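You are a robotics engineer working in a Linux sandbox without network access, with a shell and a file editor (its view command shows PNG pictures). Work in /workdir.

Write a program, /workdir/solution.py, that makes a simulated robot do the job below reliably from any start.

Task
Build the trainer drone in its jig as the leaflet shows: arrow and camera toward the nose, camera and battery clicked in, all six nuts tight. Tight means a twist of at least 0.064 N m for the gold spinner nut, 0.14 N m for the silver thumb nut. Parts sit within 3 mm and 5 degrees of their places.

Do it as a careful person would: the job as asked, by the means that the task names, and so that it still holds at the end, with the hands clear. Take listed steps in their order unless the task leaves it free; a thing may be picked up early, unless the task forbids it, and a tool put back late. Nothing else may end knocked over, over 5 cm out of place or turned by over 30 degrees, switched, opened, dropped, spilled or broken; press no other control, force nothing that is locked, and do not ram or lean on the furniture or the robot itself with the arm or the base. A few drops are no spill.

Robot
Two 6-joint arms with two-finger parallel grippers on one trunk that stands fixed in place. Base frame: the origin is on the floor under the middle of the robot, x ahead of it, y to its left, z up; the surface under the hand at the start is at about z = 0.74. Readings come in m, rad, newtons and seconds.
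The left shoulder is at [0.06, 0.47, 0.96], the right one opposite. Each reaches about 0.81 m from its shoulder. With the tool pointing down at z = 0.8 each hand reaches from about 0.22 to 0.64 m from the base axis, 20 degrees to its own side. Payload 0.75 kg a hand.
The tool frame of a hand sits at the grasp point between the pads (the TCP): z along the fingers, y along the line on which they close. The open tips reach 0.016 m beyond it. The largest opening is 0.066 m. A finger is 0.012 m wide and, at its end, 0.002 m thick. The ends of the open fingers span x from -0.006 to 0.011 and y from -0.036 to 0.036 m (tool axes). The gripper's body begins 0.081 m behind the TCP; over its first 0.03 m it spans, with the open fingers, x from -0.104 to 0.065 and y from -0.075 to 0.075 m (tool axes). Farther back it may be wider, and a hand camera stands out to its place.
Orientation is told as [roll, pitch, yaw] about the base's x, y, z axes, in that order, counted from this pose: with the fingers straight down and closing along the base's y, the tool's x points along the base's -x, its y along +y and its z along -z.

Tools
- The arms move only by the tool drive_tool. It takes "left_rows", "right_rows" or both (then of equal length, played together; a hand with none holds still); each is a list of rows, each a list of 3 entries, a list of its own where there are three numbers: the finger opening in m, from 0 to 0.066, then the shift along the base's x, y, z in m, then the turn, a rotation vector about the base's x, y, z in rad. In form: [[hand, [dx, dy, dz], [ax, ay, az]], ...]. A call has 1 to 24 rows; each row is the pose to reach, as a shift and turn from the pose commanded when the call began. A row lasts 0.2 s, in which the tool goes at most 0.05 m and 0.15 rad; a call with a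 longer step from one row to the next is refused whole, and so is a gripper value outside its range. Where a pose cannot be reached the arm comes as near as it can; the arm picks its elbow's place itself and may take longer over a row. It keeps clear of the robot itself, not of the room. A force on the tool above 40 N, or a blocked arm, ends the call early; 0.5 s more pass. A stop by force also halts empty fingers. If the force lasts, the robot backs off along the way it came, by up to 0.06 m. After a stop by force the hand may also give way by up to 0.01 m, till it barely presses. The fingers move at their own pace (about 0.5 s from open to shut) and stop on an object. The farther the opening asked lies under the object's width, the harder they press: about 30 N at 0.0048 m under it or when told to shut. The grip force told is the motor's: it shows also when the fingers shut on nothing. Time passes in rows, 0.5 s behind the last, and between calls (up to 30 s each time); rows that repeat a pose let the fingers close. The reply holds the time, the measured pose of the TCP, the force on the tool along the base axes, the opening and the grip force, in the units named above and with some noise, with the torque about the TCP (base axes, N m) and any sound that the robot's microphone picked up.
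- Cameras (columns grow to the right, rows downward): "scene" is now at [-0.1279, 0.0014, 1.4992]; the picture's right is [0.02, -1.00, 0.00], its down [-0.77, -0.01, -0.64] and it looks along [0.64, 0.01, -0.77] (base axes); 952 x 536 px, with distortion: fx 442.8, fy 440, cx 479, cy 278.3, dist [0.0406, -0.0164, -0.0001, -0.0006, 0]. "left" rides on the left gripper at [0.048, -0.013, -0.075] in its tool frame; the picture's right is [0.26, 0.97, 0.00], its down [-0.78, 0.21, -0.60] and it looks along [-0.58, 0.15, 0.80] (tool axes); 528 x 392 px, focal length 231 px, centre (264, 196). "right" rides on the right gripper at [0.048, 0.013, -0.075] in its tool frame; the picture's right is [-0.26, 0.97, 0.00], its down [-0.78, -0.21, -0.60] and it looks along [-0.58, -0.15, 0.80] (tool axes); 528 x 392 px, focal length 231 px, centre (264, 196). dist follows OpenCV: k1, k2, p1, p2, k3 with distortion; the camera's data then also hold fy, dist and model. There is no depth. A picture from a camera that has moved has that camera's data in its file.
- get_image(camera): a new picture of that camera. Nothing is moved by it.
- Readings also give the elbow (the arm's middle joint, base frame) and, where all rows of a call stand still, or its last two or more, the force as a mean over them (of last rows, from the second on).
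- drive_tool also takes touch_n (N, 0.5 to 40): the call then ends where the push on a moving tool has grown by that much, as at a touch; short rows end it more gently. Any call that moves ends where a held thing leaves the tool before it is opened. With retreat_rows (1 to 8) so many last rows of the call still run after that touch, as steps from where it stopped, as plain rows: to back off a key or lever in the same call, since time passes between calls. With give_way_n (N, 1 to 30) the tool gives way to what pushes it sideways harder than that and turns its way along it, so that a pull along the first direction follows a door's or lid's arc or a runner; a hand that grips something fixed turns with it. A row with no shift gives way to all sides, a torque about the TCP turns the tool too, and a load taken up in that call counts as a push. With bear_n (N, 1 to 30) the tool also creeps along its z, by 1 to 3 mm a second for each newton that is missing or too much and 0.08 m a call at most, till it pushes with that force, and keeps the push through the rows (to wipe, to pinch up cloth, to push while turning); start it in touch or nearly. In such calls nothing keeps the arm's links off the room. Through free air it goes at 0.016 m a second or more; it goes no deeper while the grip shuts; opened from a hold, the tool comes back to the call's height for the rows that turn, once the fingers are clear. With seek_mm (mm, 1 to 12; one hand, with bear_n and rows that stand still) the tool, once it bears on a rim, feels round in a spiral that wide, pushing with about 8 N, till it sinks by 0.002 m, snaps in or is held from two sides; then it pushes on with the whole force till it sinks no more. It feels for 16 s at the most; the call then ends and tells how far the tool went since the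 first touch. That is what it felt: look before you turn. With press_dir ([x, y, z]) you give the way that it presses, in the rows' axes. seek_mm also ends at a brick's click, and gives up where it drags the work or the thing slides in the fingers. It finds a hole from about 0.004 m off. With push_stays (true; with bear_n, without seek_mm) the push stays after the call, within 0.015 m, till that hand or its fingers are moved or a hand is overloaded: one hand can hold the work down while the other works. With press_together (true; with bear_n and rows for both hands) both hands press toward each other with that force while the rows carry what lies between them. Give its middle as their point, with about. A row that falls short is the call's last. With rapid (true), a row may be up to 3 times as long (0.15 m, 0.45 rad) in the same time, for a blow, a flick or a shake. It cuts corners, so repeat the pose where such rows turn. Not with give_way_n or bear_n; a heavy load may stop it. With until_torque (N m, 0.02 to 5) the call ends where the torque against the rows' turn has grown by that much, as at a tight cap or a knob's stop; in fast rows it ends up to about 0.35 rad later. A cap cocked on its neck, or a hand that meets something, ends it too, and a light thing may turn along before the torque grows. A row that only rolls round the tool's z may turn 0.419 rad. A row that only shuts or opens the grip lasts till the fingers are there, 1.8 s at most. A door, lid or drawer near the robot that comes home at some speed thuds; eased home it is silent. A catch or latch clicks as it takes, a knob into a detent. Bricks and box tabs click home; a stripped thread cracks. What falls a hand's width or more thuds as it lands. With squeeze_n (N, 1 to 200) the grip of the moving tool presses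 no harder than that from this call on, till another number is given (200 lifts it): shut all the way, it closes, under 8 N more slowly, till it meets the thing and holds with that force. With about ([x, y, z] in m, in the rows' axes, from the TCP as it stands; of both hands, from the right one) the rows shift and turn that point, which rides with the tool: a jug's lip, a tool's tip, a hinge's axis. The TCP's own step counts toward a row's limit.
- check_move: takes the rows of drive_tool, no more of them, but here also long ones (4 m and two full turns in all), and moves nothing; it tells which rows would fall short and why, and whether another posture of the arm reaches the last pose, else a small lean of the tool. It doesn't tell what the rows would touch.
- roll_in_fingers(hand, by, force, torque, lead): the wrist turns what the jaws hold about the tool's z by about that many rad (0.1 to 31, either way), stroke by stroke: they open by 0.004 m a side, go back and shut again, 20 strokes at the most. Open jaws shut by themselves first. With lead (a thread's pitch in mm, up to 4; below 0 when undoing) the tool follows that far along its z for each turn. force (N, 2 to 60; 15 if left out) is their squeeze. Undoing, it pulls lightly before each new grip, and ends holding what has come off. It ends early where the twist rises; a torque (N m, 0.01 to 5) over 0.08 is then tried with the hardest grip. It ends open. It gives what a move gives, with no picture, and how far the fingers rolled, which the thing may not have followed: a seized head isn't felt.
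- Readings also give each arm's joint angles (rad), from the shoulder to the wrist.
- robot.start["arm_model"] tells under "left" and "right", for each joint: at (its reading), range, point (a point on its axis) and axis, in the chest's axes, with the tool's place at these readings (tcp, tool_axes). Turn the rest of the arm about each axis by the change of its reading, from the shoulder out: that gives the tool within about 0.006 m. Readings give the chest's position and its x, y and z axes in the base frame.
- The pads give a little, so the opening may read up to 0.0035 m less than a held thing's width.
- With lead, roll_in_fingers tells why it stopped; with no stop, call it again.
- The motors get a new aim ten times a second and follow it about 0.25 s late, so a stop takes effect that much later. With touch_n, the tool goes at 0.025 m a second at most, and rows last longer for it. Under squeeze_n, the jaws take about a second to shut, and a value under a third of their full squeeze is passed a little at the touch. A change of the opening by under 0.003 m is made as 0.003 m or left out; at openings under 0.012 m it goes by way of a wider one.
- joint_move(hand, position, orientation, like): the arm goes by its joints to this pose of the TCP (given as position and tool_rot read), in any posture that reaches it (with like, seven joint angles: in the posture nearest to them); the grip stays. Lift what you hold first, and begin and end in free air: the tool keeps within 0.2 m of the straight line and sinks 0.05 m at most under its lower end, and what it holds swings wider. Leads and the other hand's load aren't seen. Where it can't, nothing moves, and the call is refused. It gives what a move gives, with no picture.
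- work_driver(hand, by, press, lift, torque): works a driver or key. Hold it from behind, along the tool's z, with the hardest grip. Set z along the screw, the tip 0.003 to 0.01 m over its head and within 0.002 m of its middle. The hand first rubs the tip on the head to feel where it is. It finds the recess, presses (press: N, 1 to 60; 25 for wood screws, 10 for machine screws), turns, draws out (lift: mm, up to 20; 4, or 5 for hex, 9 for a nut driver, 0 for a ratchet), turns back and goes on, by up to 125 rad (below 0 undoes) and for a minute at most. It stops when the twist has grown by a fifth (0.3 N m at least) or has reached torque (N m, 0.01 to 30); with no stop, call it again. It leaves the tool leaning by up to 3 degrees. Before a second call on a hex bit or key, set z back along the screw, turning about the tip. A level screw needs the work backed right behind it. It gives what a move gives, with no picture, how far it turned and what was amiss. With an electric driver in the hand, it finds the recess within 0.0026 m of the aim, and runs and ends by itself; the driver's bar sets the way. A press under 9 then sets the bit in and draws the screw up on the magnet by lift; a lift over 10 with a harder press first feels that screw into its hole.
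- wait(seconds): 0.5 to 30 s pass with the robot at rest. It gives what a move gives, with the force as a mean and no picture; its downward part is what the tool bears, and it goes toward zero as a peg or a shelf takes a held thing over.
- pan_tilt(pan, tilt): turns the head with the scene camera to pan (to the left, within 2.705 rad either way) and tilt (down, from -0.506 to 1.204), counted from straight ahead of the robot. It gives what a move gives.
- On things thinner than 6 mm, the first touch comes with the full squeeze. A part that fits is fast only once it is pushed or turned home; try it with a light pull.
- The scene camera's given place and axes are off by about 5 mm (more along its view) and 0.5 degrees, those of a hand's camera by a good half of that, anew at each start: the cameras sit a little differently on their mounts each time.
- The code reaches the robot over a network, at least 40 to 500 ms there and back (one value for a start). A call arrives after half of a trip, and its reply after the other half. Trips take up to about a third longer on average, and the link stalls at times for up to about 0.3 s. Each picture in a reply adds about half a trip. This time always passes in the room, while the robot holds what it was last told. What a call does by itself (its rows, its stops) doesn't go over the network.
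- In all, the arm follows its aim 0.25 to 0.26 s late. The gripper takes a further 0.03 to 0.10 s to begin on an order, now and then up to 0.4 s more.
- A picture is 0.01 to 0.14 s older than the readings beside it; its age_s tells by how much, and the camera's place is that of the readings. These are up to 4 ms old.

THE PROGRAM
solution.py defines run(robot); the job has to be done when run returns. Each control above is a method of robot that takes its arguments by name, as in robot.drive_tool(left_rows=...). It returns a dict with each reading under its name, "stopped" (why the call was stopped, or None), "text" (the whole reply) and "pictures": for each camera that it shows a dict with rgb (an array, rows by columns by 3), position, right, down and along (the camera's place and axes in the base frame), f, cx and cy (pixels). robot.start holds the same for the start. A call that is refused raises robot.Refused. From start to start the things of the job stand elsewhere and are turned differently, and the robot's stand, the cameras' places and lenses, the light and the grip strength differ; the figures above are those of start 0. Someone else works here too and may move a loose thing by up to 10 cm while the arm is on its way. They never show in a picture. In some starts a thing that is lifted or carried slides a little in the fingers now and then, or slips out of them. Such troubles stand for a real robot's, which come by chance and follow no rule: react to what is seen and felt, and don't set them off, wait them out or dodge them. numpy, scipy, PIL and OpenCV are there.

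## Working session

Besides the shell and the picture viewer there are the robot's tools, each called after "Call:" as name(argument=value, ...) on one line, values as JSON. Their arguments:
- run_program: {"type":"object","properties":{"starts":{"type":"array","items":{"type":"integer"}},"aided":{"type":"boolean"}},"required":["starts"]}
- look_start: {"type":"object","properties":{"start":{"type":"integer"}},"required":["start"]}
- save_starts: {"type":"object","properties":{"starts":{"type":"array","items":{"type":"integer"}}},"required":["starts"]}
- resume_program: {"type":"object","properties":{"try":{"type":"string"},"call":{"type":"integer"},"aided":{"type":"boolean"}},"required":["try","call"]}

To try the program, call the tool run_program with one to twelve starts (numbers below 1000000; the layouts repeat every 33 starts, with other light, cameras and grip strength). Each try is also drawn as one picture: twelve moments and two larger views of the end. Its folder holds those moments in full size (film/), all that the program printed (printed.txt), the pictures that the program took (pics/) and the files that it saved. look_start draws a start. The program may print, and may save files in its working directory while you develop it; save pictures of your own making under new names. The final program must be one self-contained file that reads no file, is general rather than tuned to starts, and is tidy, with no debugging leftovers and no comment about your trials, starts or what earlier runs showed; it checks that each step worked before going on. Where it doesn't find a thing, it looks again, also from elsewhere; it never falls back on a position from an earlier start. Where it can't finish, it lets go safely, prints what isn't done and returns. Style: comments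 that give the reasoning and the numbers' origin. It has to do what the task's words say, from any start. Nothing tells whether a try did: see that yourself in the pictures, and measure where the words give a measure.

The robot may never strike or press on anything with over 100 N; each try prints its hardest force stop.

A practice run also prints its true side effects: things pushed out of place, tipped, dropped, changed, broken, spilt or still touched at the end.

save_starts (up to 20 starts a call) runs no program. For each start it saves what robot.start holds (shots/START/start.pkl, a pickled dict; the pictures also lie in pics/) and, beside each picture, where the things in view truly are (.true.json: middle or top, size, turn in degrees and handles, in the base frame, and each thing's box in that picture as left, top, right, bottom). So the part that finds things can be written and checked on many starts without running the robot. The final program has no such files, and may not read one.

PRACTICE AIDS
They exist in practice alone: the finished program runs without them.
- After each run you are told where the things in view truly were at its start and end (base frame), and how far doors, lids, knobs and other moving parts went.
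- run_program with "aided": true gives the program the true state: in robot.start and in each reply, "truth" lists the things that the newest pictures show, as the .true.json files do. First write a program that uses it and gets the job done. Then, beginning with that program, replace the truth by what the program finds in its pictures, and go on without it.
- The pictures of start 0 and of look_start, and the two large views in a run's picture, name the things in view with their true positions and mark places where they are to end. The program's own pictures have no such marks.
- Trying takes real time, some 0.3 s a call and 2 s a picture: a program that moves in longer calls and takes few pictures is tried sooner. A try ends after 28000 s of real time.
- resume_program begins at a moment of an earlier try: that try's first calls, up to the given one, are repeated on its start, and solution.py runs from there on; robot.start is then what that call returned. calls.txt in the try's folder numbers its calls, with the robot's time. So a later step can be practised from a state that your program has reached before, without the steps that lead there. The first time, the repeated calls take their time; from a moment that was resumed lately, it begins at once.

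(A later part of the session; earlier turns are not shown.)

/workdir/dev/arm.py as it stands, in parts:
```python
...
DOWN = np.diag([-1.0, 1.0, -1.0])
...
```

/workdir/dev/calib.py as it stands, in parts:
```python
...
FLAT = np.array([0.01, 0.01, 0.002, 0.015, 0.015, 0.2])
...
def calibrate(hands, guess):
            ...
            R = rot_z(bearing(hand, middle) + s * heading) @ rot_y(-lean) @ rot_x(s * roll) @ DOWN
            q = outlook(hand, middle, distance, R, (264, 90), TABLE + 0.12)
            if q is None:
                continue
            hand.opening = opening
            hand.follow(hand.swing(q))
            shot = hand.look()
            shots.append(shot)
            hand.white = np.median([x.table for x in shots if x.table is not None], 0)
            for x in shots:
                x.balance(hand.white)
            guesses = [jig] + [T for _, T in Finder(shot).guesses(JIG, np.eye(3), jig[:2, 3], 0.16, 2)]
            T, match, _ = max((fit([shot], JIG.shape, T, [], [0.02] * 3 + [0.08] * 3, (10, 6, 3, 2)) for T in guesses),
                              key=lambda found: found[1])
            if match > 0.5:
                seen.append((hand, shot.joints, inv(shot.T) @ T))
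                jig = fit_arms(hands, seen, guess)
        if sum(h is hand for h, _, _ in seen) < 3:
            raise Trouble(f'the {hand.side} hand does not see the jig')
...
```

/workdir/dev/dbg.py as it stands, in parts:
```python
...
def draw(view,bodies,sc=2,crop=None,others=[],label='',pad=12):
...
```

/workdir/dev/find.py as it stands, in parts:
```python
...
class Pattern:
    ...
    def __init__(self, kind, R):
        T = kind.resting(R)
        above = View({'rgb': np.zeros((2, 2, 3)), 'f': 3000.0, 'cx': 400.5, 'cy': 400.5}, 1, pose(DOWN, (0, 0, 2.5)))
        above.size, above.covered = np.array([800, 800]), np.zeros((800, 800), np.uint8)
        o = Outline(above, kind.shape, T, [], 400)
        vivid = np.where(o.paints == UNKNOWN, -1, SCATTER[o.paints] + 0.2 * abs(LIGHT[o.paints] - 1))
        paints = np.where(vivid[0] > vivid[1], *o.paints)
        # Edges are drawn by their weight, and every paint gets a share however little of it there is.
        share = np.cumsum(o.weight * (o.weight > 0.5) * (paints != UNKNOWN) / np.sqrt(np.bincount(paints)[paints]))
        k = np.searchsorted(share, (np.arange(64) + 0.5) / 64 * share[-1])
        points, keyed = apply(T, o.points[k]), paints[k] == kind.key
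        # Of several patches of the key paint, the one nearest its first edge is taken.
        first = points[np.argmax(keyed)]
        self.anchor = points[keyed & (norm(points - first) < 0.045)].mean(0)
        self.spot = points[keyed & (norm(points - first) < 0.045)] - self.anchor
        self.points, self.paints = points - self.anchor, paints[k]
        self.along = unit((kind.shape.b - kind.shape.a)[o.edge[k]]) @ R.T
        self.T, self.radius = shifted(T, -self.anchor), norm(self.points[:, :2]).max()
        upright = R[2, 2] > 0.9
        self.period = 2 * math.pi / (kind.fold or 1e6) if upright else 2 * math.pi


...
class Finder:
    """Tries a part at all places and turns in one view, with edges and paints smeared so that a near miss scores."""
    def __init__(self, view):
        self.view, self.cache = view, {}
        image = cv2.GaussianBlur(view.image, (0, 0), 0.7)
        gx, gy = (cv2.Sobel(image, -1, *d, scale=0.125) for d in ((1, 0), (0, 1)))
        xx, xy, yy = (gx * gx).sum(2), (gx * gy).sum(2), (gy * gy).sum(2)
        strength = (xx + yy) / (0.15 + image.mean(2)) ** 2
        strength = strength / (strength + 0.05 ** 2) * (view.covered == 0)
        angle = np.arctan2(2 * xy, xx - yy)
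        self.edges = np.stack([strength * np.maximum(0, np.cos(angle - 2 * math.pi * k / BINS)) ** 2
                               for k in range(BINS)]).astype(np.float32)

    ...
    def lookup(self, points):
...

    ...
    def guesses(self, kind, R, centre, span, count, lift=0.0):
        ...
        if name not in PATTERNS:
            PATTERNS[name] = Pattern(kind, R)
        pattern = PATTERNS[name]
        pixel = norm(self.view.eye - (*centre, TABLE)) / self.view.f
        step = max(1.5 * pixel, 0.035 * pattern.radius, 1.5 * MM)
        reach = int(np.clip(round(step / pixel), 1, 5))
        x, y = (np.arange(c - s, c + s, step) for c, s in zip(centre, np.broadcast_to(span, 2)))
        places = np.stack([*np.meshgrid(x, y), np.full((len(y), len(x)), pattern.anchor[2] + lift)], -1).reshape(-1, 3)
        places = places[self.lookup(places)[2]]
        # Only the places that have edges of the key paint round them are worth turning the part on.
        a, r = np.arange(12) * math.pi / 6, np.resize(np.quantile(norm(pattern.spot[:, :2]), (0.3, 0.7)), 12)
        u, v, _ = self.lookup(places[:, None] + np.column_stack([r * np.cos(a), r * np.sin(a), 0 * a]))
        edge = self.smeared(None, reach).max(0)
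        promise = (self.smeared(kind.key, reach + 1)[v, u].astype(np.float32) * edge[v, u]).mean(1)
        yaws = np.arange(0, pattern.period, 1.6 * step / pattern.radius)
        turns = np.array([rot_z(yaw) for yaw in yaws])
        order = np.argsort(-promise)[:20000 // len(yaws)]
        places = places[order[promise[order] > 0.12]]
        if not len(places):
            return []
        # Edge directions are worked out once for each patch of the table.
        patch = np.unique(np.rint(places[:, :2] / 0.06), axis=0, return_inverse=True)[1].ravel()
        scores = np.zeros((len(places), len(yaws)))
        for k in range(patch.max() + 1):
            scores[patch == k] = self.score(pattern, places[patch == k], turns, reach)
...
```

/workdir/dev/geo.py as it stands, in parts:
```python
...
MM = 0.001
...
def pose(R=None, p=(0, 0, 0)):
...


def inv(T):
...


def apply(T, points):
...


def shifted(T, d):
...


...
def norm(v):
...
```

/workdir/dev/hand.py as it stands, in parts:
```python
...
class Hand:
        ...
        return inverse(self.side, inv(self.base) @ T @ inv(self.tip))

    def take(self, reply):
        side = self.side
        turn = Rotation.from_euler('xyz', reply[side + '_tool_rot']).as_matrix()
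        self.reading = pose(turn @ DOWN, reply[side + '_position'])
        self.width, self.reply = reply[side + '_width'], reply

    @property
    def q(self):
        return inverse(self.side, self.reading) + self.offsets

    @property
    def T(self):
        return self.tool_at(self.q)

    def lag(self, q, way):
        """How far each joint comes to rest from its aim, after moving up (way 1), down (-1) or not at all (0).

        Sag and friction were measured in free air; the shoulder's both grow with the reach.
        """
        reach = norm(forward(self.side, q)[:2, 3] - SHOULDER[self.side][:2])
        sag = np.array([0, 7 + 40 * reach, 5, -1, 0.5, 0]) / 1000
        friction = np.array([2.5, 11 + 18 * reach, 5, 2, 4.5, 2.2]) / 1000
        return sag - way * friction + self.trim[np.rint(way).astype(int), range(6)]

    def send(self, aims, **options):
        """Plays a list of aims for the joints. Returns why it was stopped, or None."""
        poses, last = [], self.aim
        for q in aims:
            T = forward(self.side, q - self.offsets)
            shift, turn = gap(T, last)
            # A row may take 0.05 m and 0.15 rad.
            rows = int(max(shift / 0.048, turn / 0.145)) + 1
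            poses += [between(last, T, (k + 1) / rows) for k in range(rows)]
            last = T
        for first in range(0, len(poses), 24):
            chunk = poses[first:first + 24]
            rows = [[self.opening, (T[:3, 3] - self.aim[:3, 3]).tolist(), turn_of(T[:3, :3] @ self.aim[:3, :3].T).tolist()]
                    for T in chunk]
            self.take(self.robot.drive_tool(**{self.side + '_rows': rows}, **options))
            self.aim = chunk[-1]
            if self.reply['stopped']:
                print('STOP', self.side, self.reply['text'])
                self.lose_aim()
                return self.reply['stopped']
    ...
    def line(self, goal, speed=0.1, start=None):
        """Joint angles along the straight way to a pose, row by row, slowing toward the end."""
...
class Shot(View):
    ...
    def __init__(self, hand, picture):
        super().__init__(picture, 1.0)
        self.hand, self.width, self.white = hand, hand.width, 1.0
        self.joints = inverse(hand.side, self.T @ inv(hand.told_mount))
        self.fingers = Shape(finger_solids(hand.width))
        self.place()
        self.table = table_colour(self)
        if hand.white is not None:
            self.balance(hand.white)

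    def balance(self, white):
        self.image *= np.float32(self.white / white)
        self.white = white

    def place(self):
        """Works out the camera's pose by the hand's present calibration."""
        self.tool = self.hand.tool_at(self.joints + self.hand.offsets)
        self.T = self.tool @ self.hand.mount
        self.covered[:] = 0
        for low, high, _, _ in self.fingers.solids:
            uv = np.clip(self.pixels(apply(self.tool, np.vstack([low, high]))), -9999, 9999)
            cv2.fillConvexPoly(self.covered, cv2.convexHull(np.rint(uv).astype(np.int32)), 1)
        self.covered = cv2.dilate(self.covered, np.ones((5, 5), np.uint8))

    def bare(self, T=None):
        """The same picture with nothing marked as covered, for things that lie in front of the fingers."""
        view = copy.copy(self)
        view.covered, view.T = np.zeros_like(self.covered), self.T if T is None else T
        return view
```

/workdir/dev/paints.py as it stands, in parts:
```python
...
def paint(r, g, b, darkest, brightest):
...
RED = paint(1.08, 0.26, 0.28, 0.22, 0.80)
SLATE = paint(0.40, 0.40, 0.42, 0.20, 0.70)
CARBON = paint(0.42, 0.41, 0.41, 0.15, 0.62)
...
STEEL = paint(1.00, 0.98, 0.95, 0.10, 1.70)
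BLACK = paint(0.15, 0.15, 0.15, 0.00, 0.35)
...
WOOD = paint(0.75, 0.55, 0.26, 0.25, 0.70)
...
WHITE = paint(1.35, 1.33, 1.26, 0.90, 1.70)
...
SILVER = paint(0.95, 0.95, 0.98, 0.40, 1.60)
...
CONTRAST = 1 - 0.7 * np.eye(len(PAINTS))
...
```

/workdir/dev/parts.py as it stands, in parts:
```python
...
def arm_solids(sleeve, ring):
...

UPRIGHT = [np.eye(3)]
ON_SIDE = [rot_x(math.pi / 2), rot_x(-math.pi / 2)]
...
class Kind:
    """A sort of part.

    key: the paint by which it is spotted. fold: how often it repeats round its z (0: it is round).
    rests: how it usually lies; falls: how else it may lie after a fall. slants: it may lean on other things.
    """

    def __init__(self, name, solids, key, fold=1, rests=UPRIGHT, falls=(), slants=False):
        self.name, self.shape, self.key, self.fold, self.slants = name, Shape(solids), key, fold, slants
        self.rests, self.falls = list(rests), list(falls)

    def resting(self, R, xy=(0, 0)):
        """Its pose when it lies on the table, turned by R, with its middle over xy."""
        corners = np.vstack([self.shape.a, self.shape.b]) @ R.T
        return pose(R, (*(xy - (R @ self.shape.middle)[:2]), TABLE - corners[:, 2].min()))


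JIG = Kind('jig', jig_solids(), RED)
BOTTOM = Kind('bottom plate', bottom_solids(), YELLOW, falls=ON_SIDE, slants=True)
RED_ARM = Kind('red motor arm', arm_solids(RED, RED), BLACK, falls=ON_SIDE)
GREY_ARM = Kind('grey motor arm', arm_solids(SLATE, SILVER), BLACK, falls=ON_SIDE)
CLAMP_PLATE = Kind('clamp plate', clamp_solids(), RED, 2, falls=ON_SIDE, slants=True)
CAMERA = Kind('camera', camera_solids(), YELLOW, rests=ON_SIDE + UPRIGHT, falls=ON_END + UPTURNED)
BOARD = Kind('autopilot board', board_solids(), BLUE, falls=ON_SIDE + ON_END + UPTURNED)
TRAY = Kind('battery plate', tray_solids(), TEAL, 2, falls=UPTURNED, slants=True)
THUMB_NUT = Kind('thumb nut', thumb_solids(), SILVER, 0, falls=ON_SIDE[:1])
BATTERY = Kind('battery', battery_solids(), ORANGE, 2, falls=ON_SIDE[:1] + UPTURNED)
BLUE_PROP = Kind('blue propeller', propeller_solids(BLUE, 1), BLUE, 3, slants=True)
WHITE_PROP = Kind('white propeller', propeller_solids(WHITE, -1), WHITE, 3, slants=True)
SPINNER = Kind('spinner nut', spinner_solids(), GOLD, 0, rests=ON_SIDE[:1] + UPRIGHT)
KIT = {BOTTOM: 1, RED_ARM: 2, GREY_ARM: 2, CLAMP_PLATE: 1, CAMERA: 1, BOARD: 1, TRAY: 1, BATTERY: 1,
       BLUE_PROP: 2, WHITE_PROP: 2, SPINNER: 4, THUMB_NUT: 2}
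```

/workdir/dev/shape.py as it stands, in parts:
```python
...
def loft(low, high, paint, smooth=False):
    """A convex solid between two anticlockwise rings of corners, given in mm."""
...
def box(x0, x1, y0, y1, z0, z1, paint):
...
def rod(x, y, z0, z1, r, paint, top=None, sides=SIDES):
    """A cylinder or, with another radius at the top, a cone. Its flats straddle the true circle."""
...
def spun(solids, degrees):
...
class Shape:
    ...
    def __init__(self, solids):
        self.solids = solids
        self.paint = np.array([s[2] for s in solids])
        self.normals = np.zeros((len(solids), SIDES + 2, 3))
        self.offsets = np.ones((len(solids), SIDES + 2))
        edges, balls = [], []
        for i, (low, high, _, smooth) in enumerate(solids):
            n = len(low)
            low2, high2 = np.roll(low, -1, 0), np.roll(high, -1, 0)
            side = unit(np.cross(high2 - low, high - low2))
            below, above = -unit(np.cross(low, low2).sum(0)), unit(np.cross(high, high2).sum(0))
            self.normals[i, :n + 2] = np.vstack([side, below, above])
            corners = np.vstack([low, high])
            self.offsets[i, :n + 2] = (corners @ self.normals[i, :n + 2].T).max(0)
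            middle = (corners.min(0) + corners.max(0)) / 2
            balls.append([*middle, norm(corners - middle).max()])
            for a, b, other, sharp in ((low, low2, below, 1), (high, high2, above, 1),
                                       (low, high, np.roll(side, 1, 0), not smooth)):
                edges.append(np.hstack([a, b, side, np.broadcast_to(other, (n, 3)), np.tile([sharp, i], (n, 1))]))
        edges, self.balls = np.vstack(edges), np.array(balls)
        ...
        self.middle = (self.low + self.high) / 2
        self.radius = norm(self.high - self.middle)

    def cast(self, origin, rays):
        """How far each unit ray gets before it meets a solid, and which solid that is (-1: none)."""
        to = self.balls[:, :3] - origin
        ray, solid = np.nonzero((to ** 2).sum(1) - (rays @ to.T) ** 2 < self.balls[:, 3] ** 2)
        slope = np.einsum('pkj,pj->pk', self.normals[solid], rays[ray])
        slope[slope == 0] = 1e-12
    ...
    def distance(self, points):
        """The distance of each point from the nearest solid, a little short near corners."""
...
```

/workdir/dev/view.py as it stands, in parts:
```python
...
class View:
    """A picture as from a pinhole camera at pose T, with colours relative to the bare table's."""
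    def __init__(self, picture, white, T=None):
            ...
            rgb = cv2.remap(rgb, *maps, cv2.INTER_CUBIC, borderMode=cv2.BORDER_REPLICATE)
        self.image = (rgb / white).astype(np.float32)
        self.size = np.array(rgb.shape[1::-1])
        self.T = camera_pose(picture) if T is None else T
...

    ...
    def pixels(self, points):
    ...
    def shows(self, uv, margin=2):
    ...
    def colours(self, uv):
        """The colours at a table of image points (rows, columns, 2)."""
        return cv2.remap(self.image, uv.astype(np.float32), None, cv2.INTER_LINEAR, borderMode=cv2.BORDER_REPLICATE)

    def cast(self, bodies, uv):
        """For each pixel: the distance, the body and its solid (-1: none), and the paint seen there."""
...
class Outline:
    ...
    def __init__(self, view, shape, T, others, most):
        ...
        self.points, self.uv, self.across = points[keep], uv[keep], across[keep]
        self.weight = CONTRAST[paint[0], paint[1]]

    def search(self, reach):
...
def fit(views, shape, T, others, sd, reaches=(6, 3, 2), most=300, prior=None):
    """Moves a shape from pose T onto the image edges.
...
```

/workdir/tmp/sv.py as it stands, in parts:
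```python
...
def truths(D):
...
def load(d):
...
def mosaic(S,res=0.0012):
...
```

View /workdir/tmp/m.png

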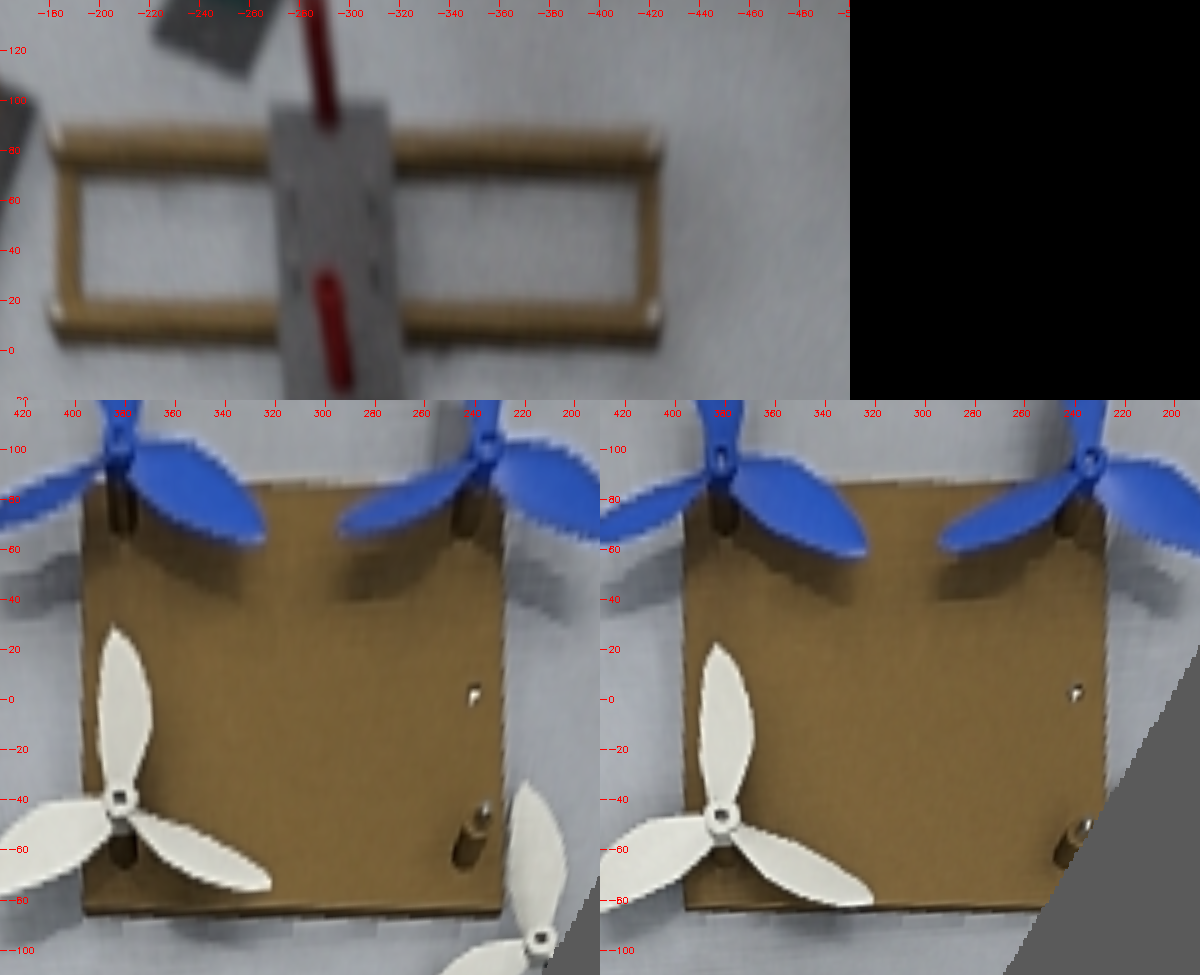

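```bash
cd /workdir; python - <<'EOF'
import re
p='dev/view.py';s=open(p).read()
s=s.replace("""        self.image = (rgb / white).astype(np.float32)
        self.size""","""        self.rgb, self.white = rgb, np.float32(white)
        self.size""")
s=s.replace("""    @property
    def eye(self):
        return self.T[:3, 3]
""","""    @property
    def eye(self):
        return self.T[:3, 3]

    @property
    def image(self):
        return self.rgb / self.white

    def cropped(self, centre, radius):
        \"\"\"The part of the picture that shows a ball, or None if there is none.\"\"\"
        uv = self.pixels(centre + radius * np.array([(x, y, z) for x in (-1, 1) for y in (-1, 1) for z in (-0.4, 0.6)]))
        (u0, v0), (u1, v1) = np.clip([uv.min(0), uv.max(0)], 0, self.size).astype(int)
        if min(u1 - u0, v1 - v0) < 12:
            return None
        view = copy.copy(self)
        view.rgb, view.covered = self.rgb[v0:v1, u0:u1], self.covered[v0:v1, u0:u1]
        view.centre, view.size = self.centre - (u0, v0), np.array([u1 - u0, v1 - v0])
        return view

    def mask(self, bodies):
        \"\"\"Marks the pixels that bodies cover.\"\"\"
        mask = np.zeros(self.rgb.shape[:2], np.uint8)
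        for shape, T in bodies:
            for low, high, _, _ in shape.solids:
                corners = apply(T, np.vstack([low, high]))
                if ((corners - self.eye) @ self.T[:3, 2]).min() > 0:
                    uv = np.clip(self.pixels(corners), -9999, 9999)
                    cv2.fillConvexPoly(mask, cv2.convexHull(np.rint(uv).astype(np.int32)), 1)
        return mask
""")
s=s.replace("""        return cv2.remap(self.image, uv.astype(np.float32), None, cv2.INTER_LINEAR, borderMode=cv2.BORDER_REPLICATE)""",
"""        return cv2.remap(self.rgb, uv.astype(np.float32), None, cv2.INTER_LINEAR, borderMode=cv2.BORDER_REPLICATE) / self.white""")
open(p,'w').write(s)

p='dev/hand.py';s=open(p).read()
s=s.replace("self.hand, self.width, self.white = hand, hand.width, 1.0","self.hand, self.width = hand, hand.width")
s=s.replace("""            self.balance(hand.white)

    def balance(self, white):
        self.image *= np.float32(self.white / white)
        self.white = white
""","""            self.white = hand.white
""")
i=s.index("        self.covered[:] = 0\n");j=s.index("    def bare(")
s=s[:i]+"        self.covered = cv2.dilate(self.mask([(self.fingers, self.tool)]), np.ones((5, 5), np.uint8))\n\n"+s[j:]
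open(p,'w').write(s)
p='dev/calib.py';s=open(p).read()
s=s.replace("x.balance(hand.white)","x.white = hand.white").replace("if x.table is not None], 0)\n","if x.table is not None], 0).astype(np.float32)\n")
open(p,'w').write(s)

p='dev/parts.py';s=open(p).read()
s=s.replace("UPRIGHT = [np.eye(3)]",'''def rack_solids():
    half = [box(28, 40, -121, 121, 0, 10, WOOD), box(-28, 28, 112, 121, 0, 6, WOOD)]
    return half + spun(half, 180)


def peg_board_solids():
    return [box(-84, 84, -84, 84, 0, 6, WOOD)] + [peg for x in (-67, 67) for y in (-67, 67) for peg in (
        rod(x, y, 6, 20, 4.5, WOOD, sides=12), rod(x, y, 20, 25, 2, STEEL, sides=6))]


def leaflet_solids():
    """The leaflet's board in the jig's frame: it stands behind the jig and leans back."""
    return [loft([(245, -220, 0), (420, -220, 0), (420, 220, 0), (245, 220, 0)],
                 [(405, -220, 275), (420, -220, 275), (420, 220, 275), (405, 220, 275)], WHITE)]


UPRIGHT = [np.eye(3)]''')
s=s.replace("""    rests: how it usually lies; falls: how else it may lie after a fall. slants: it may lean on other things.
    \"\"\"

    def __init__(self, name, solids, key, fold=1, rests=UPRIGHT, falls=(), slants=False):""","""    rests: how it usually lies; falls: how else it may lie after a fall. slants: it may lie on other things.
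    \"\"\"

    def __init__(self, name, solids, key, fold=1, rests=UPRIGHT, falls=(), slants=False):""")
s=s.replace("BOTTOM = Kind(","""RACK = Kind('rack', rack_solids(), WOOD, 2)
PEG_BOARD = Kind('peg board', peg_board_solids(), WOOD, 4)
LEAFLET = Kind('leaflet', leaflet_solids(), WHITE)
BOTTOM = Kind(""")
s=s.replace("arm_solids(RED, RED), BLACK","arm_solids(RED, RED), RED").replace("arm_solids(SLATE, SILVER), BLACK","arm_solids(SLATE, SILVER), SLATE")
open(p,'w').write(s)

p='dev/find.py';s=open(p).read()
s=s.replace("View({'rgb': np.zeros((2, 2, 3)), 'f': 3000.0, 'cx': 400.5, 'cy': 400.5}, 1, pose(DOWN, (0, 0, 2.5)))\n        above.size, above.covered = np.array([800, 800]), np.zeros((800, 800), np.uint8)",
"View({'rgb': np.zeros((800, 800, 3), np.uint8), 'f': 3000.0, 'cx': 400.5, 'cy': 400.5}, 1, pose(DOWN, (0, 0, 2.5)))")
s=s.replace("""        self.view, self.cache = view, {}
        image = cv2.GaussianBlur(view.image, (0, 0), 0.7)""","""        self.view, self.cache, self.explained = view, {}, np.zeros_like(view.covered)
        image = cv2.GaussianBlur(view.image, (0, 0), 0.7)""")
s=s.replace("""        places = places[self.lookup(places)[2]]
""","""        u, v, shown = self.lookup(places)
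        places = places[shown & (self.explained[v, u] == 0)]
""")
s=s.replace("[:20000 // len(yaws)]","[:30000 // len(yaws)]")
open(p,'w').write(s)
EOF
cat > dev/bench.py <<'EOF'
from calib import *
#--


class Part:
    def __init__(self, kind, T, match=1.0):
        self.kind, self.T, self.match = kind, T, match

    @property
    def body(self):
        return self.kind.shape, self.T

    @property
    def middle(self):
        return apply(self.T, self.kind.shape.middle)

    def clashes(self, other):
        """Whether two sightings take up the same room, so that one of them is false."""
        if norm(self.middle - other.middle) > self.kind.shape.radius + other.kind.shape.radius:
            return False
        shares = [(b.kind.shape.distance(apply(inv(b.T) @ a.T, a.kind.shape.core)) < 1.5 * MM).mean()
                  for a, b in ((self, other), (other, self))]
        return max(shares) > 0.3


def nearby(parts, point, radius):
    return [part.body for part in parts if norm(part.middle - point) < radius + part.kind.shape.radius]


def best_views(views, kind, T, count):
    """The views that show most of a part, and largest."""
    points, middle = apply(T, kind.shape.core), apply(T, kind.shape.middle)
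    worth = np.array([v.shows(v.pixels(points)).mean() ** 2 * v.f / norm(v.eye - middle) for v in views])
    return [views[i] for i in np.argsort(-worth)[:count] if worth[i] > 0.35 * worth.max()]


def slid(T, kind, view, lift):
    """A pose moved along a view's line of sight, so that it lies higher by lift and looks much the same."""
    ray = view.eye - apply(T, kind.shape.middle)
    return shifted(T, ray * lift / ray[2])


def leeway(kind, T):
    """How far a lying part may be from a guess: flat on the table, unless it is of a kind that lies on others."""
    return np.array([0.01, 0.01, 0.008, 0.12, 0.12, 0.2]) if kind.slants else FLAT


def look_for(kind, views, turns, near, span, others):
    """The best fit of a kind that lies within span of a sighting, or None."""
    views = best_views(views, kind, near, 3)
    middle = apply(near, kind.shape.middle)
    patch = views[0].cropped(middle, span + 1.2 * kind.shape.radius) if views else None
    if patch is None:
        return None
    finder, found = Finder(patch), []
    lift = max(0.0, apply(near, kind.shape.a)[:, 2].mean() - apply(kind.resting(near[:3, :3]), kind.shape.a)[:, 2].mean())
    guesses = [guess for R in turns for guess in finder.guesses(kind, R, middle[:2], span + 0.8 * kind.shape.radius, 4, lift)]
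    guesses = [near] + [T for _, T in sorted(guesses, key=lambda guess: -guess[0])
                        if norm(apply(T, kind.shape.middle) - middle) < 1.5 * span + 0.3 * kind.shape.radius][:4]
    for T in guesses:
        T, match, _ = fit(views[:1], kind.shape, T, others, leeway(kind, T), (5, 2), 150)
        found.append((match, T))
    found.sort(key=lambda x: -x[0])
    starts = [slid(T, kind, views[0], dz) for match, T in found[:2] if match > 0.85 * found[0][0]
              for dz in ((-0.008, 0, 0.008, 0.016) if kind.slants and len(views) > 1 else (0,))]
    fits = [fit(views, kind.shape, T, others, leeway(kind, T), (6, 3, 2), 150) for T in starts]
    T, match, _ = max(fits, key=lambda x: x[1], default=(near, 0.0, 0))
    return Part(kind, T, match)


def recognise(kind, wanted, finder, views, turns, centre, span, known, log=None):
    """Spots parts of a kind in one picture, checks them in the others, and returns the best that are new."""
    guesses = sorted((guess for R in turns for guess in finder.guesses(kind, R, centre, span, 4 * wanted + 2)),
                     key=lambda guess: -guess[0])
    sightings = []
    for _, T in guesses[:4 * wanted + 4]:
        others = nearby(known, apply(T, kind.shape.middle), 0.1)
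        T, match, _ = fit([finder.view], kind.shape, T, others, leeway(kind, T), (4, 2), 150)
        if match > 0.3 and not any(Part(kind, T).clashes(other) for other in known):
            sightings.append(Part(kind, T, match))
    checked, found = [], []
    for seen in sorted(sightings, key=lambda part: -part.match):
        if len(checked) < 2 * wanted + 1 and not any(seen.clashes(other) for other, _ in checked):
            checked.append((seen, look_for(kind, views, turns, seen.T, 0.015, nearby(known, seen.middle, 0.1))))
    if log is not None: log += checked
    for part in sorted((part for _, part in checked if part), key=lambda part: -part.match):
        if len(found) < wanted and part.match > 0.42 and not any(part.clashes(other) for other in known + found):
            found.append(part)
    return found
EOF
python - <<'EOF'
p='/workdir/dev/shape.py';s=open(p).read()
s=s.replace("""        self.radius = norm(self.high - self.middle)
""","""        self.radius = norm(self.high - self.middle)
        # Some 60 points spread through the solids, each solid getting a share by its surface.
        share = np.cumsum([np.prod(np.sort(np.ptp(np.vstack(s[:2]), axis=0))[1:]) for s in solids])
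        chance = np.random.default_rng(0)
        corners = [np.vstack(solids[i][:2]) for i in np.searchsorted(share, (np.arange(60) + 0.5) / 60 * share[-1])]
        self.core = np.array([chance.dirichlet(np.full(len(c), 1.5 / len(c))) @ c for c in corners])
""")
open(p,'w').write(s)
EOF
cat > tmp/t24.py <<'EOF'
from sv import *;from bench import *
for run in sys.argv[1:]:
  D,H,S,v=load(run);TR=truths(D);print(run)
  F=Finder(v);known=[Part(JIG,D['jig']),Part(LEAFLET,D['jig'])];t0=time.time()
  for kind,n in [(RACK,1),(PEG_BOARD,1)]+list(KIT.items()):
    t=time.time();F.explained=v.mask([p.body for p in known if p.kind in KIT or p.kind is LEAFLET]);log=[]
    f=recognise(kind,n,F,S,kind.rests,D['jig'][:2,3]+(0.05,0),(0.3,0.64),known,log);known+=f;out=[]
    for a,b in log:
        if b is None: out.append(f'{a.match:.2f}/-');continue
        d=min([norm(b.middle-x) for nm,x,_ in TR if nm==kind.name]+[9]);ok=d<(.04 if 'prop' in kind.name else .02)
        out.append(f'{"+" if b in f else ""}{"*" if ok else ""}{a.match:.2f}/{b.match:.2f}')
    print(f' {kind.name[:9]:9s} {time.time()-t:.1f}',' '.join(out),'' if len(f)==n else 'MISSING')
  im=mosaic([s for s in S if s.tag=='survey'])[0]
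  for p in known:
    for a,b in zip(apply(p.T,p.kind.shape.a),apply(p.T,p.kind.shape.b)):
        cv2.line(im,*[(int((.72-x[1])/.0012),int((.88-x[0])/.0012)) for x in(a,b)],(0,255,0) if p.kind is not SPINNER else (255,0,255),1)
  cv2.imwrite('tmp/m.png',im);print(time.time()-t0)
EOF
python tmp/t24.py runs/010_start{0,3,6}
```

```text
runs/010_start0
 rack      0.7 +0.58/0.43 
 peg board 0.5 +0.52/0.44 
 bottom pl 1.3 +*0.66/0.66 *0.33/0.65 
 red motor 1.1 +*0.50/0.52 +*0.49/0.58 
 grey moto 1.9 +*0.70/0.67 +*0.66/0.68 0.37/0.08 0.36/0.05 0.35/0.26 
 clamp pla 1.0 0.34/0.24 0.32/0.28 MISSING
 camera    1.4 +*0.68/0.66 
 autopilot 0.6 +*0.55/0.59 
 battery p 0.9 +*0.60/0.61 
 battery   0.6 +*0.60/0.67 
 blue prop 1.6 +*0.76/0.66 +*0.70/0.52 *0.45/0.47 
 white pro 2.1 +*0.77/0.75 +*0.77/0.64 0.60/0.43 0.47/0.37 
 spinner n 1.0 +0.77/0.70 +0.68/0.69 +0.68/0.61 +0.66/0.59 
 thumb nut 0.6 +*0.76/0.80 +*0.49/0.72 0.44/0.24 
16.547208547592163
runs/010_start3
 rack      0.6 0.44/0.30 MISSING
 peg board 0.6 +0.50/0.49 
 bottom pl 1.0 +*0.57/0.63 *0.31/0.60 
 red motor 1.2 +*0.53/0.46 +*0.53/0.44 
 grey moto 1.2 +*0.73/0.68 +*0.72/0.70 
 clamp pla 1.5 *0.72/0.63 *0.41/0.65 +*0.38/0.66 
 camera    1.5 +*0.71/0.64 
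 autopilot 0.7 +*0.57/0.58 
 battery p 0.9 +*0.65/0.61 
 battery   0.7 +*0.61/0.55 
 blue prop 2.3 +*0.78/0.68 *0.76/0.52 +*0.50/0.53 *0.50/0.68 *0.40/0.52 
 white pro 2.5 +*0.76/0.78 *0.67/0.65 +*0.49/0.65 0.49/0.59 0.39/0.16 
 spinner n 1.0 +0.78/0.63 0.76/0.58 +0.70/0.66 +0.69/0.66 MISSING
 thumb nut 0.6 +*0.83/0.71 +*0.52/0.79 0.48/0.40 0.42/0.38 0.32/0.23 
17.58984899520874
runs/010_start6
 rack      0.6 0.62/0.34 MISSING
 peg board 0.5 +0.55/0.56 
 bottom pl 0.7 +*0.62/0.43 
 red motor 1.5 +*0.50/0.42 +*0.49/0.43 0.34/0.28 
 grey moto 1.9 +*0.70/0.59 +*0.65/0.56 0.48/0.22 0.46/0.22 *0.42/0.58 
 clamp pla 1.1 +*0.67/0.56 0.42/0.20 0.34/0.25 
 camera    1.2 +*0.72/0.56 
 autopilot 0.6 +*0.48/0.45 
 battery p 1.2 +*0.56/0.48 *0.38/0.48 
 battery   0.9 +*0.66/0.45 0.36/0.16 
 blue prop 2.3 *0.69/0.60 *0.52/0.73 +*0.48/0.63 +*0.46/0.73 *0.42/0.73 
 white pro 2.5 +*0.84/0.65 0.63/0.42 0.62/0.32 +0.61/0.43 0.58/0.45 
 spinner n 0.8 +0.77/0.70 +0.76/0.62 +0.76/0.77 MISSING
 thumb nut 0.6 +*0.80/0.73 +*0.78/0.78 0.69/0.29 0.66/0.29 0.58/0.23 
17.962671756744385
```

```bash
cd /workdir; cat > tmp/t25.py <<'EOF'
from sv import *;from bench import *
ims=[]
for run,names in (('runs/010_start6',('red motor arm','bottom plate','autopilot board','battery plate','battery')),('runs/010_start3',('red motor arm',))):
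  D,H,S,v=load(run);F=Finder(v);known=[Part(JIG,D['jig']),Part(LEAFLET,D['jig'])]
  for kind,n in KIT.items():
    if kind.name in names:
        f=recognise(kind,n,F,S,kind.rests,D['jig'][:2,3]+(0.05,0),(0.3,0.64),known)
        for p in f[:1]:
            for x in best_views(S,kind,p.T,3): ims.append(draw(x,[p.body],300,'auto',label=f'{fit([x],kind.shape,p.T,[],[.003]*3+[.03]*3)[1]:.2f}'))
W=np.zeros((3*305,6*305,3),np.uint8)
for i,im in enumerate(ims): r,c=divmod(i,6);W[r*305:r*305+im.shape[0],c*305:c*305+im.shape[1]]=im
cv2.imwrite('tmp/m.png',W)
EOF
python tmp/t25.py
```

```text
(no output)
```

View /workdir/tmp/m.png

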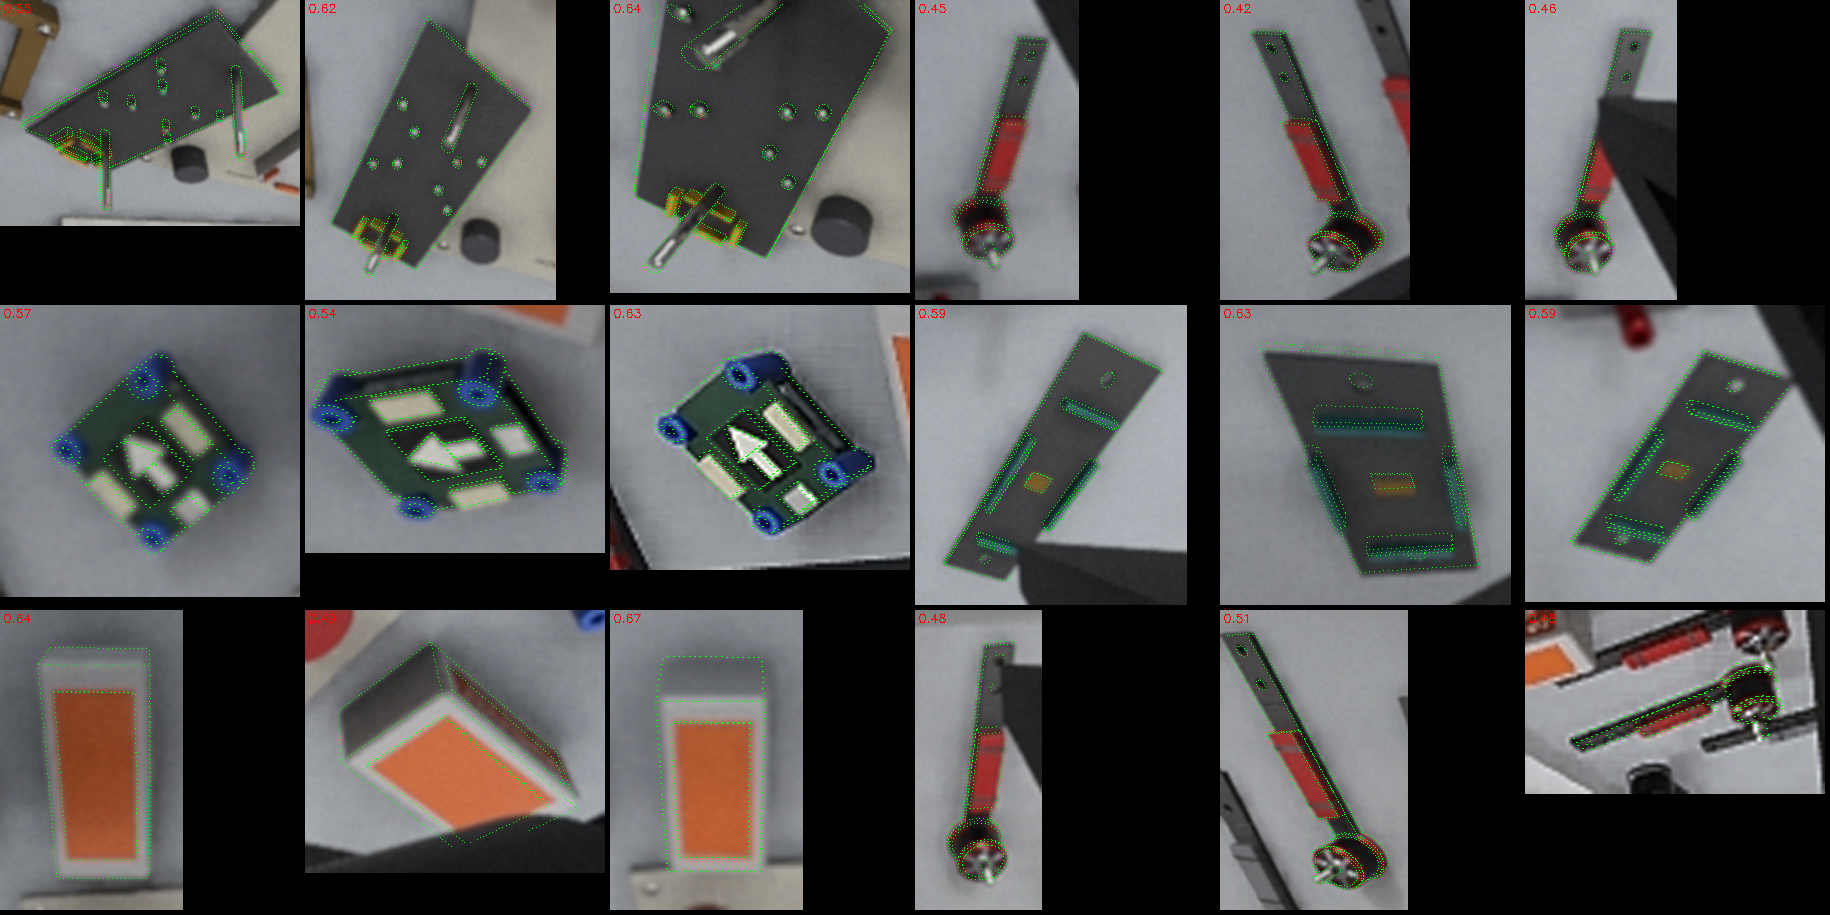

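```bash
cd /workdir; python - <<'EOF'
p='dev/view.py';s=open(p).read()
s=s.replace("""        self.weight = CONTRAST[paint[0], paint[1]]
""","""        # A stripe of paint under 1.5 px wide blurs into its neighbours, and its edges count for little.
        wider = view.cast([(shape, T)] + others, np.vstack([self.uv + s * self.across for s in (-1.5, 1.5)]))[3]
        self.weight = CONTRAST[paint[0], paint[1]] * np.where((wider.reshape(2, -1) == paint).all(0), 1, 0.3)
""")
open(p,'w').write(s)
p='dev/parts.py';s=open(p).read()
s=s.replace("""        self.rests, self.falls = list(rests), list(falls)
""","""        self.rests, self.falls = list(rests), list(falls)
        if fold != 1:
            self.shape.middle[:2] = 0
            self.shape.radius = norm(np.vstack([self.shape.a, self.shape.b]) - self.shape.middle).max()
""")
open(p,'w').write(s)
p='dev/bench.py';s=open(p).read()
i=s.index("    def clashes");j=s.index("def nearby")
s=s[:i]+'''    def sunk_in(self, other, depth):
        """The share of this part that lies deeper than depth in another."""
        if norm(self.middle - other.middle) > self.kind.shape.radius + other.kind.shape.radius:
            return 0.0
        return (other.kind.shape.distance(apply(inv(other.T) @ self.T, self.kind.shape.core)) < -depth).mean()

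    def clashes(self, other):
        """Whether two sightings take up the same room, so that one of them is false."""
        if other.kind not in KIT:
            return self.sunk_in(other, 1.5 * MM) > 0.4
        twins = self.kind is other.kind and norm(self.middle - other.middle) < 0.3 * self.kind.shape.radius
        return twins or max(self.sunk_in(other, -1.5 * MM), other.sunk_in(self, -1.5 * MM)) > 0.3


'''+s[j:]
i=s.index("def leeway")
s=s[:i]+'''def leeway(kind, raised=False):
    """How far a lying part may be from a guess: flat on the table, unless it may lie on other things."""
    return np.array([0.01, 0.01, 0.008, 0.12, 0.12, 0.2]) if kind.slants or raised else FLAT


def agreement(views, kind, T, others):
    """How well a pose matches in each view, allowing for the millimetre or two by which the views disagree."""
    fits = [fit([view], kind.shape, T, others, [0.0015] * 3 + [0.02] * 3, (3, 2), 150) for view in views]
    return sum(match * length for _, match, length in fits) / max(1e-6, sum(length for _, _, length in fits))


def look_for(kind, views, turns, near, span, others, lifts=(0,)):
    """The best fit of a kind that lies within span of a sighting, and higher than that by one of the lifts."""
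    views = best_views(views, kind, near, 3)
    middle = apply(near, kind.shape.middle)
    patch = views[0].cropped(middle, span + 1.2 * kind.shape.radius) if views else None
    if patch is None:
        return Part(kind, near, 0.0)
    finder, sd = Finder(patch), leeway(kind, len(lifts) > 1)
    lift = middle[2] - apply(kind.resting(near[:3, :3]), kind.shape.middle)[2]
    guesses = [guess for R in turns for guess in finder.guesses(kind, R, middle[:2], span + 0.8 * kind.shape.radius, 4, lift)]
    guesses = [near] + [T for _, T in sorted(guesses, key=lambda guess: -guess[0])
                        if norm(apply(T, kind.shape.middle) - middle) < 1.5 * span + 0.3 * kind.shape.radius][:4]
    fits = sorted((fit(views[:1], kind.shape, T, others, sd, (5, 2), 150) for T in guesses), key=lambda x: -x[1])
    found = []
    for T, match, _ in fits[:3]:
        if match > 0.85 * fits[0][1] and all(gap(T, part.T)[1] > 0.3 for part in found):
            T = max((fit(views, kind.shape, slid(T, kind, views[0], dz), others, sd, (6, 3), 100) for dz in lifts),
                    key=lambda x: x[1])[0]
            found.append(Part(kind, T, agreement(views, kind, T, others)))
    return max(found, key=lambda part: part.match, default=Part(kind, near, 0.0))


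def recognise(kind, wanted, finder, views, turns, centre, span, known, log=None):
    """Spots parts of a kind in one picture, checks them in the others, and returns the best that are new."""
    parts = [part for part in known if part.kind in KIT]
    fixtures = [part for part in known if part.kind not in KIT]
    guesses = sorted((guess for R in turns for guess in finder.guesses(kind, R, centre, span, 4 * wanted + 2)),
                     key=lambda guess: -guess[0])
    sightings = []
    for _, T in guesses[:4 * wanted + 4]:
        T, match, _ = fit([finder.view], kind.shape, T, nearby(parts, T[:3, 3], 0.1), leeway(kind), (4, 2), 150)
        if match > 0.3 and not any(Part(kind, T).clashes(other) for other in parts):
            sightings.append(Part(kind, T, match))
    tried, checked, found = [], [], []
    for seen in sorted(sightings, key=lambda part: -part.match):
        sure = sum(part.match > 0.6 for part in checked) >= wanted
        if sure or len(tried) > 2 * wanted or any(seen.clashes(other) for other in tried + checked):
            continue
        lifts = (0, 0.007, 0.014, 0.021) if kind.slants else (0, 0.008) if any(
            seen.sunk_in(other, -0.01) > 0 for other in fixtures) else (0,)
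        part = look_for(kind, views, turns, seen.T, 0.015, nearby(parts, seen.middle, 0.1), lifts)
        if log is not None: log.append((seen, part))
        tried.append(seen)
        rivals = [other for other in checked if part.clashes(other)]
        if all(part.match > other.match for other in rivals) and not any(part.clashes(other) for other in known):
            checked = [other for other in checked if other not in rivals] + [part]
    return sorted((part for part in checked if part.match > 0.45), key=lambda part: -part.match)[:wanted]
'''
open(p,'w').write(s)
EOF
python tmp/t24.py runs/010_start{0,6,3}
```

```text
runs/010_start0
 rack      1.3 0.59/0.48 +0.53/0.50 0.41/0.36 
 peg board 0.7 +0.55/0.49 0.32/0.27 
 bottom pl 0.7 +*0.69/0.68 
 red motor 1.1 +*0.59/0.60 +*0.59/0.54 
 grey moto 1.0 +*0.71/0.70 +*0.67/0.69 
 clamp pla 0.6 +*0.67/0.75 
 camera    1.5 +*0.69/0.68 
 autopilot 0.7 +*0.60/0.64 
 battery p 0.7 +*0.65/0.65 
 battery   0.7 +*0.65/0.70 
 blue prop 1.1 +*0.80/0.81 +*0.79/0.78 
 white pro 1.2 +*0.85/0.83 +*0.84/0.85 
 spinner n 1.0 +0.77/0.73 +0.71/0.67 +0.70/0.75 +0.66/0.73 
 thumb nut 0.5 +*0.76/0.75 +*0.76/0.81 
13.996489524841309
runs/010_start6
 rack      1.1 0.63/0.39 0.35/0.30 0.31/0.27 MISSING
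 peg board 1.0 +0.60/0.58 0.58/0.58 0.31/0.23 
 bottom pl 0.7 +*0.66/0.56 
 red motor 1.4 +*0.59/0.46 +*0.58/0.45 0.43/0.29 
 grey moto 1.8 +*0.73/0.62 +*0.72/0.60 0.52/0.24 0.44/0.14 
 clamp pla 1.3 +*0.72/0.60 0.48/0.25 0.40/0.19 
 camera    1.2 +*0.71/0.67 
 autopilot 0.7 +*0.54/0.60 
 battery p 0.7 +*0.62/0.63 
 battery   0.7 +*0.68/0.61 
 blue prop 1.0 +*0.80/0.80 +*0.80/0.83 
 white pro 1.1 +*0.85/0.85 +*0.83/0.81 
 spinner n 1.0 +0.77/0.70 +0.76/0.71 +0.76/0.78 0.69/0.42 MISSING
 thumb nut 0.5 +*0.83/0.71 0.82/0.76 +*0.81/0.80 
15.706690073013306
runs/010_start3
 rack      1.1 0.45/0.33 0.36/0.36 0.31/0.38 MISSING
 peg board 0.8 +0.52/0.51 0.52/0.51 
 bottom pl 0.6 +*0.58/0.69 
 red motor 1.1 +*0.62/0.51 +*0.61/0.52 
 grey moto 1.1 +*0.77/0.70 +*0.53/0.71 
 clamp pla 0.7 +*0.72/0.64 
 camera    1.4 +*0.72/0.65 
 autopilot 0.7 +*0.61/0.64 
 battery p 0.9 +*0.69/0.66 
 battery   0.7 +*0.68/0.62 
 blue prop 1.0 +*0.82/0.83 +*0.80/0.82 
 white pro 1.2 +*0.85/0.83 +*0.85/0.84 
 spinner n 1.1 +0.78/0.68 +0.77/0.56 +0.77/0.71 +0.69/0.69 
 thumb nut 0.7 +*0.83/0.83 0.60/0.52 0.60/0.49 0.54/0.37 +*0.54/0.82 
14.521036148071289
```

```bash
cd /workdir; python - <<'EOF'
p='dev/paints.py';s=open(p).read()
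s=s.replace("SLATE = paint(","CRIMSON = paint(0.45, 0.20, 0.20, 0.03, 0.90)\nSLATE = paint(")
open(p,'w').write(s)
p='dev/parts.py';s=open(p).read()
s=s.replace("arm_solids(RED, RED)","arm_solids(RED, CRIMSON)")
open(p,'w').write(s)
s=open('tmp/t24.py').read()
s=s.replace("[(RACK,1),(PEG_BOARD,1)]+list(KIT.items())","[(k,KIT.get(k,1)) for k in (BOTTOM,CLAMP_PLATE,TRAY,BLUE_PROP,WHITE_PROP,RACK,PEG_BOARD,BATTERY,RED_ARM,GREY_ARM,BOARD,CAMERA,SPINNER,THUMB_NUT)]")
s=s.replace("""{b.match:.2f}')""","""{b.match:.2f}'+(f'@{(b.middle[:2]-D["jig"][:2,3]).round(3)}' if b.match>.55 and b not in f else ''))""")
open('tmp/t24.py','w').write(s)
EOF
python tmp/t24.py runs/010_start6
```

```text
runs/010_start6
 bottom pl 0.8 +*0.66/0.56 
 clamp pla 1.3 +*0.72/0.60 0.48/0.25 0.40/0.19 
 battery p 0.7 +*0.62/0.63 
 blue prop 1.1 +*0.80/0.80 +*0.80/0.83 
 white pro 1.1 +*0.85/0.85 +*0.83/0.81 
 rack      1.2 0.71/0.45 0.53/0.33 0.42/0.36 MISSING
 peg board 0.5 +0.69/0.73 
 battery   0.7 +*0.68/0.61 
 red motor 1.0 +*0.62/0.49 +*0.60/0.48 
 grey moto 1.2 +*0.73/0.62 +*0.72/0.60 
 autopilot 0.8 +*0.54/0.60 
 camera    1.2 +*0.71/0.67 
 spinner n 1.1 +0.77/0.70 +0.76/0.71 +0.76/0.78 0.69/0.42 MISSING
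 thumb nut 0.5 +*0.83/0.71 0.82/0.76@[-0.184 -0.422] +*0.81/0.80 
14.665098428726196
```

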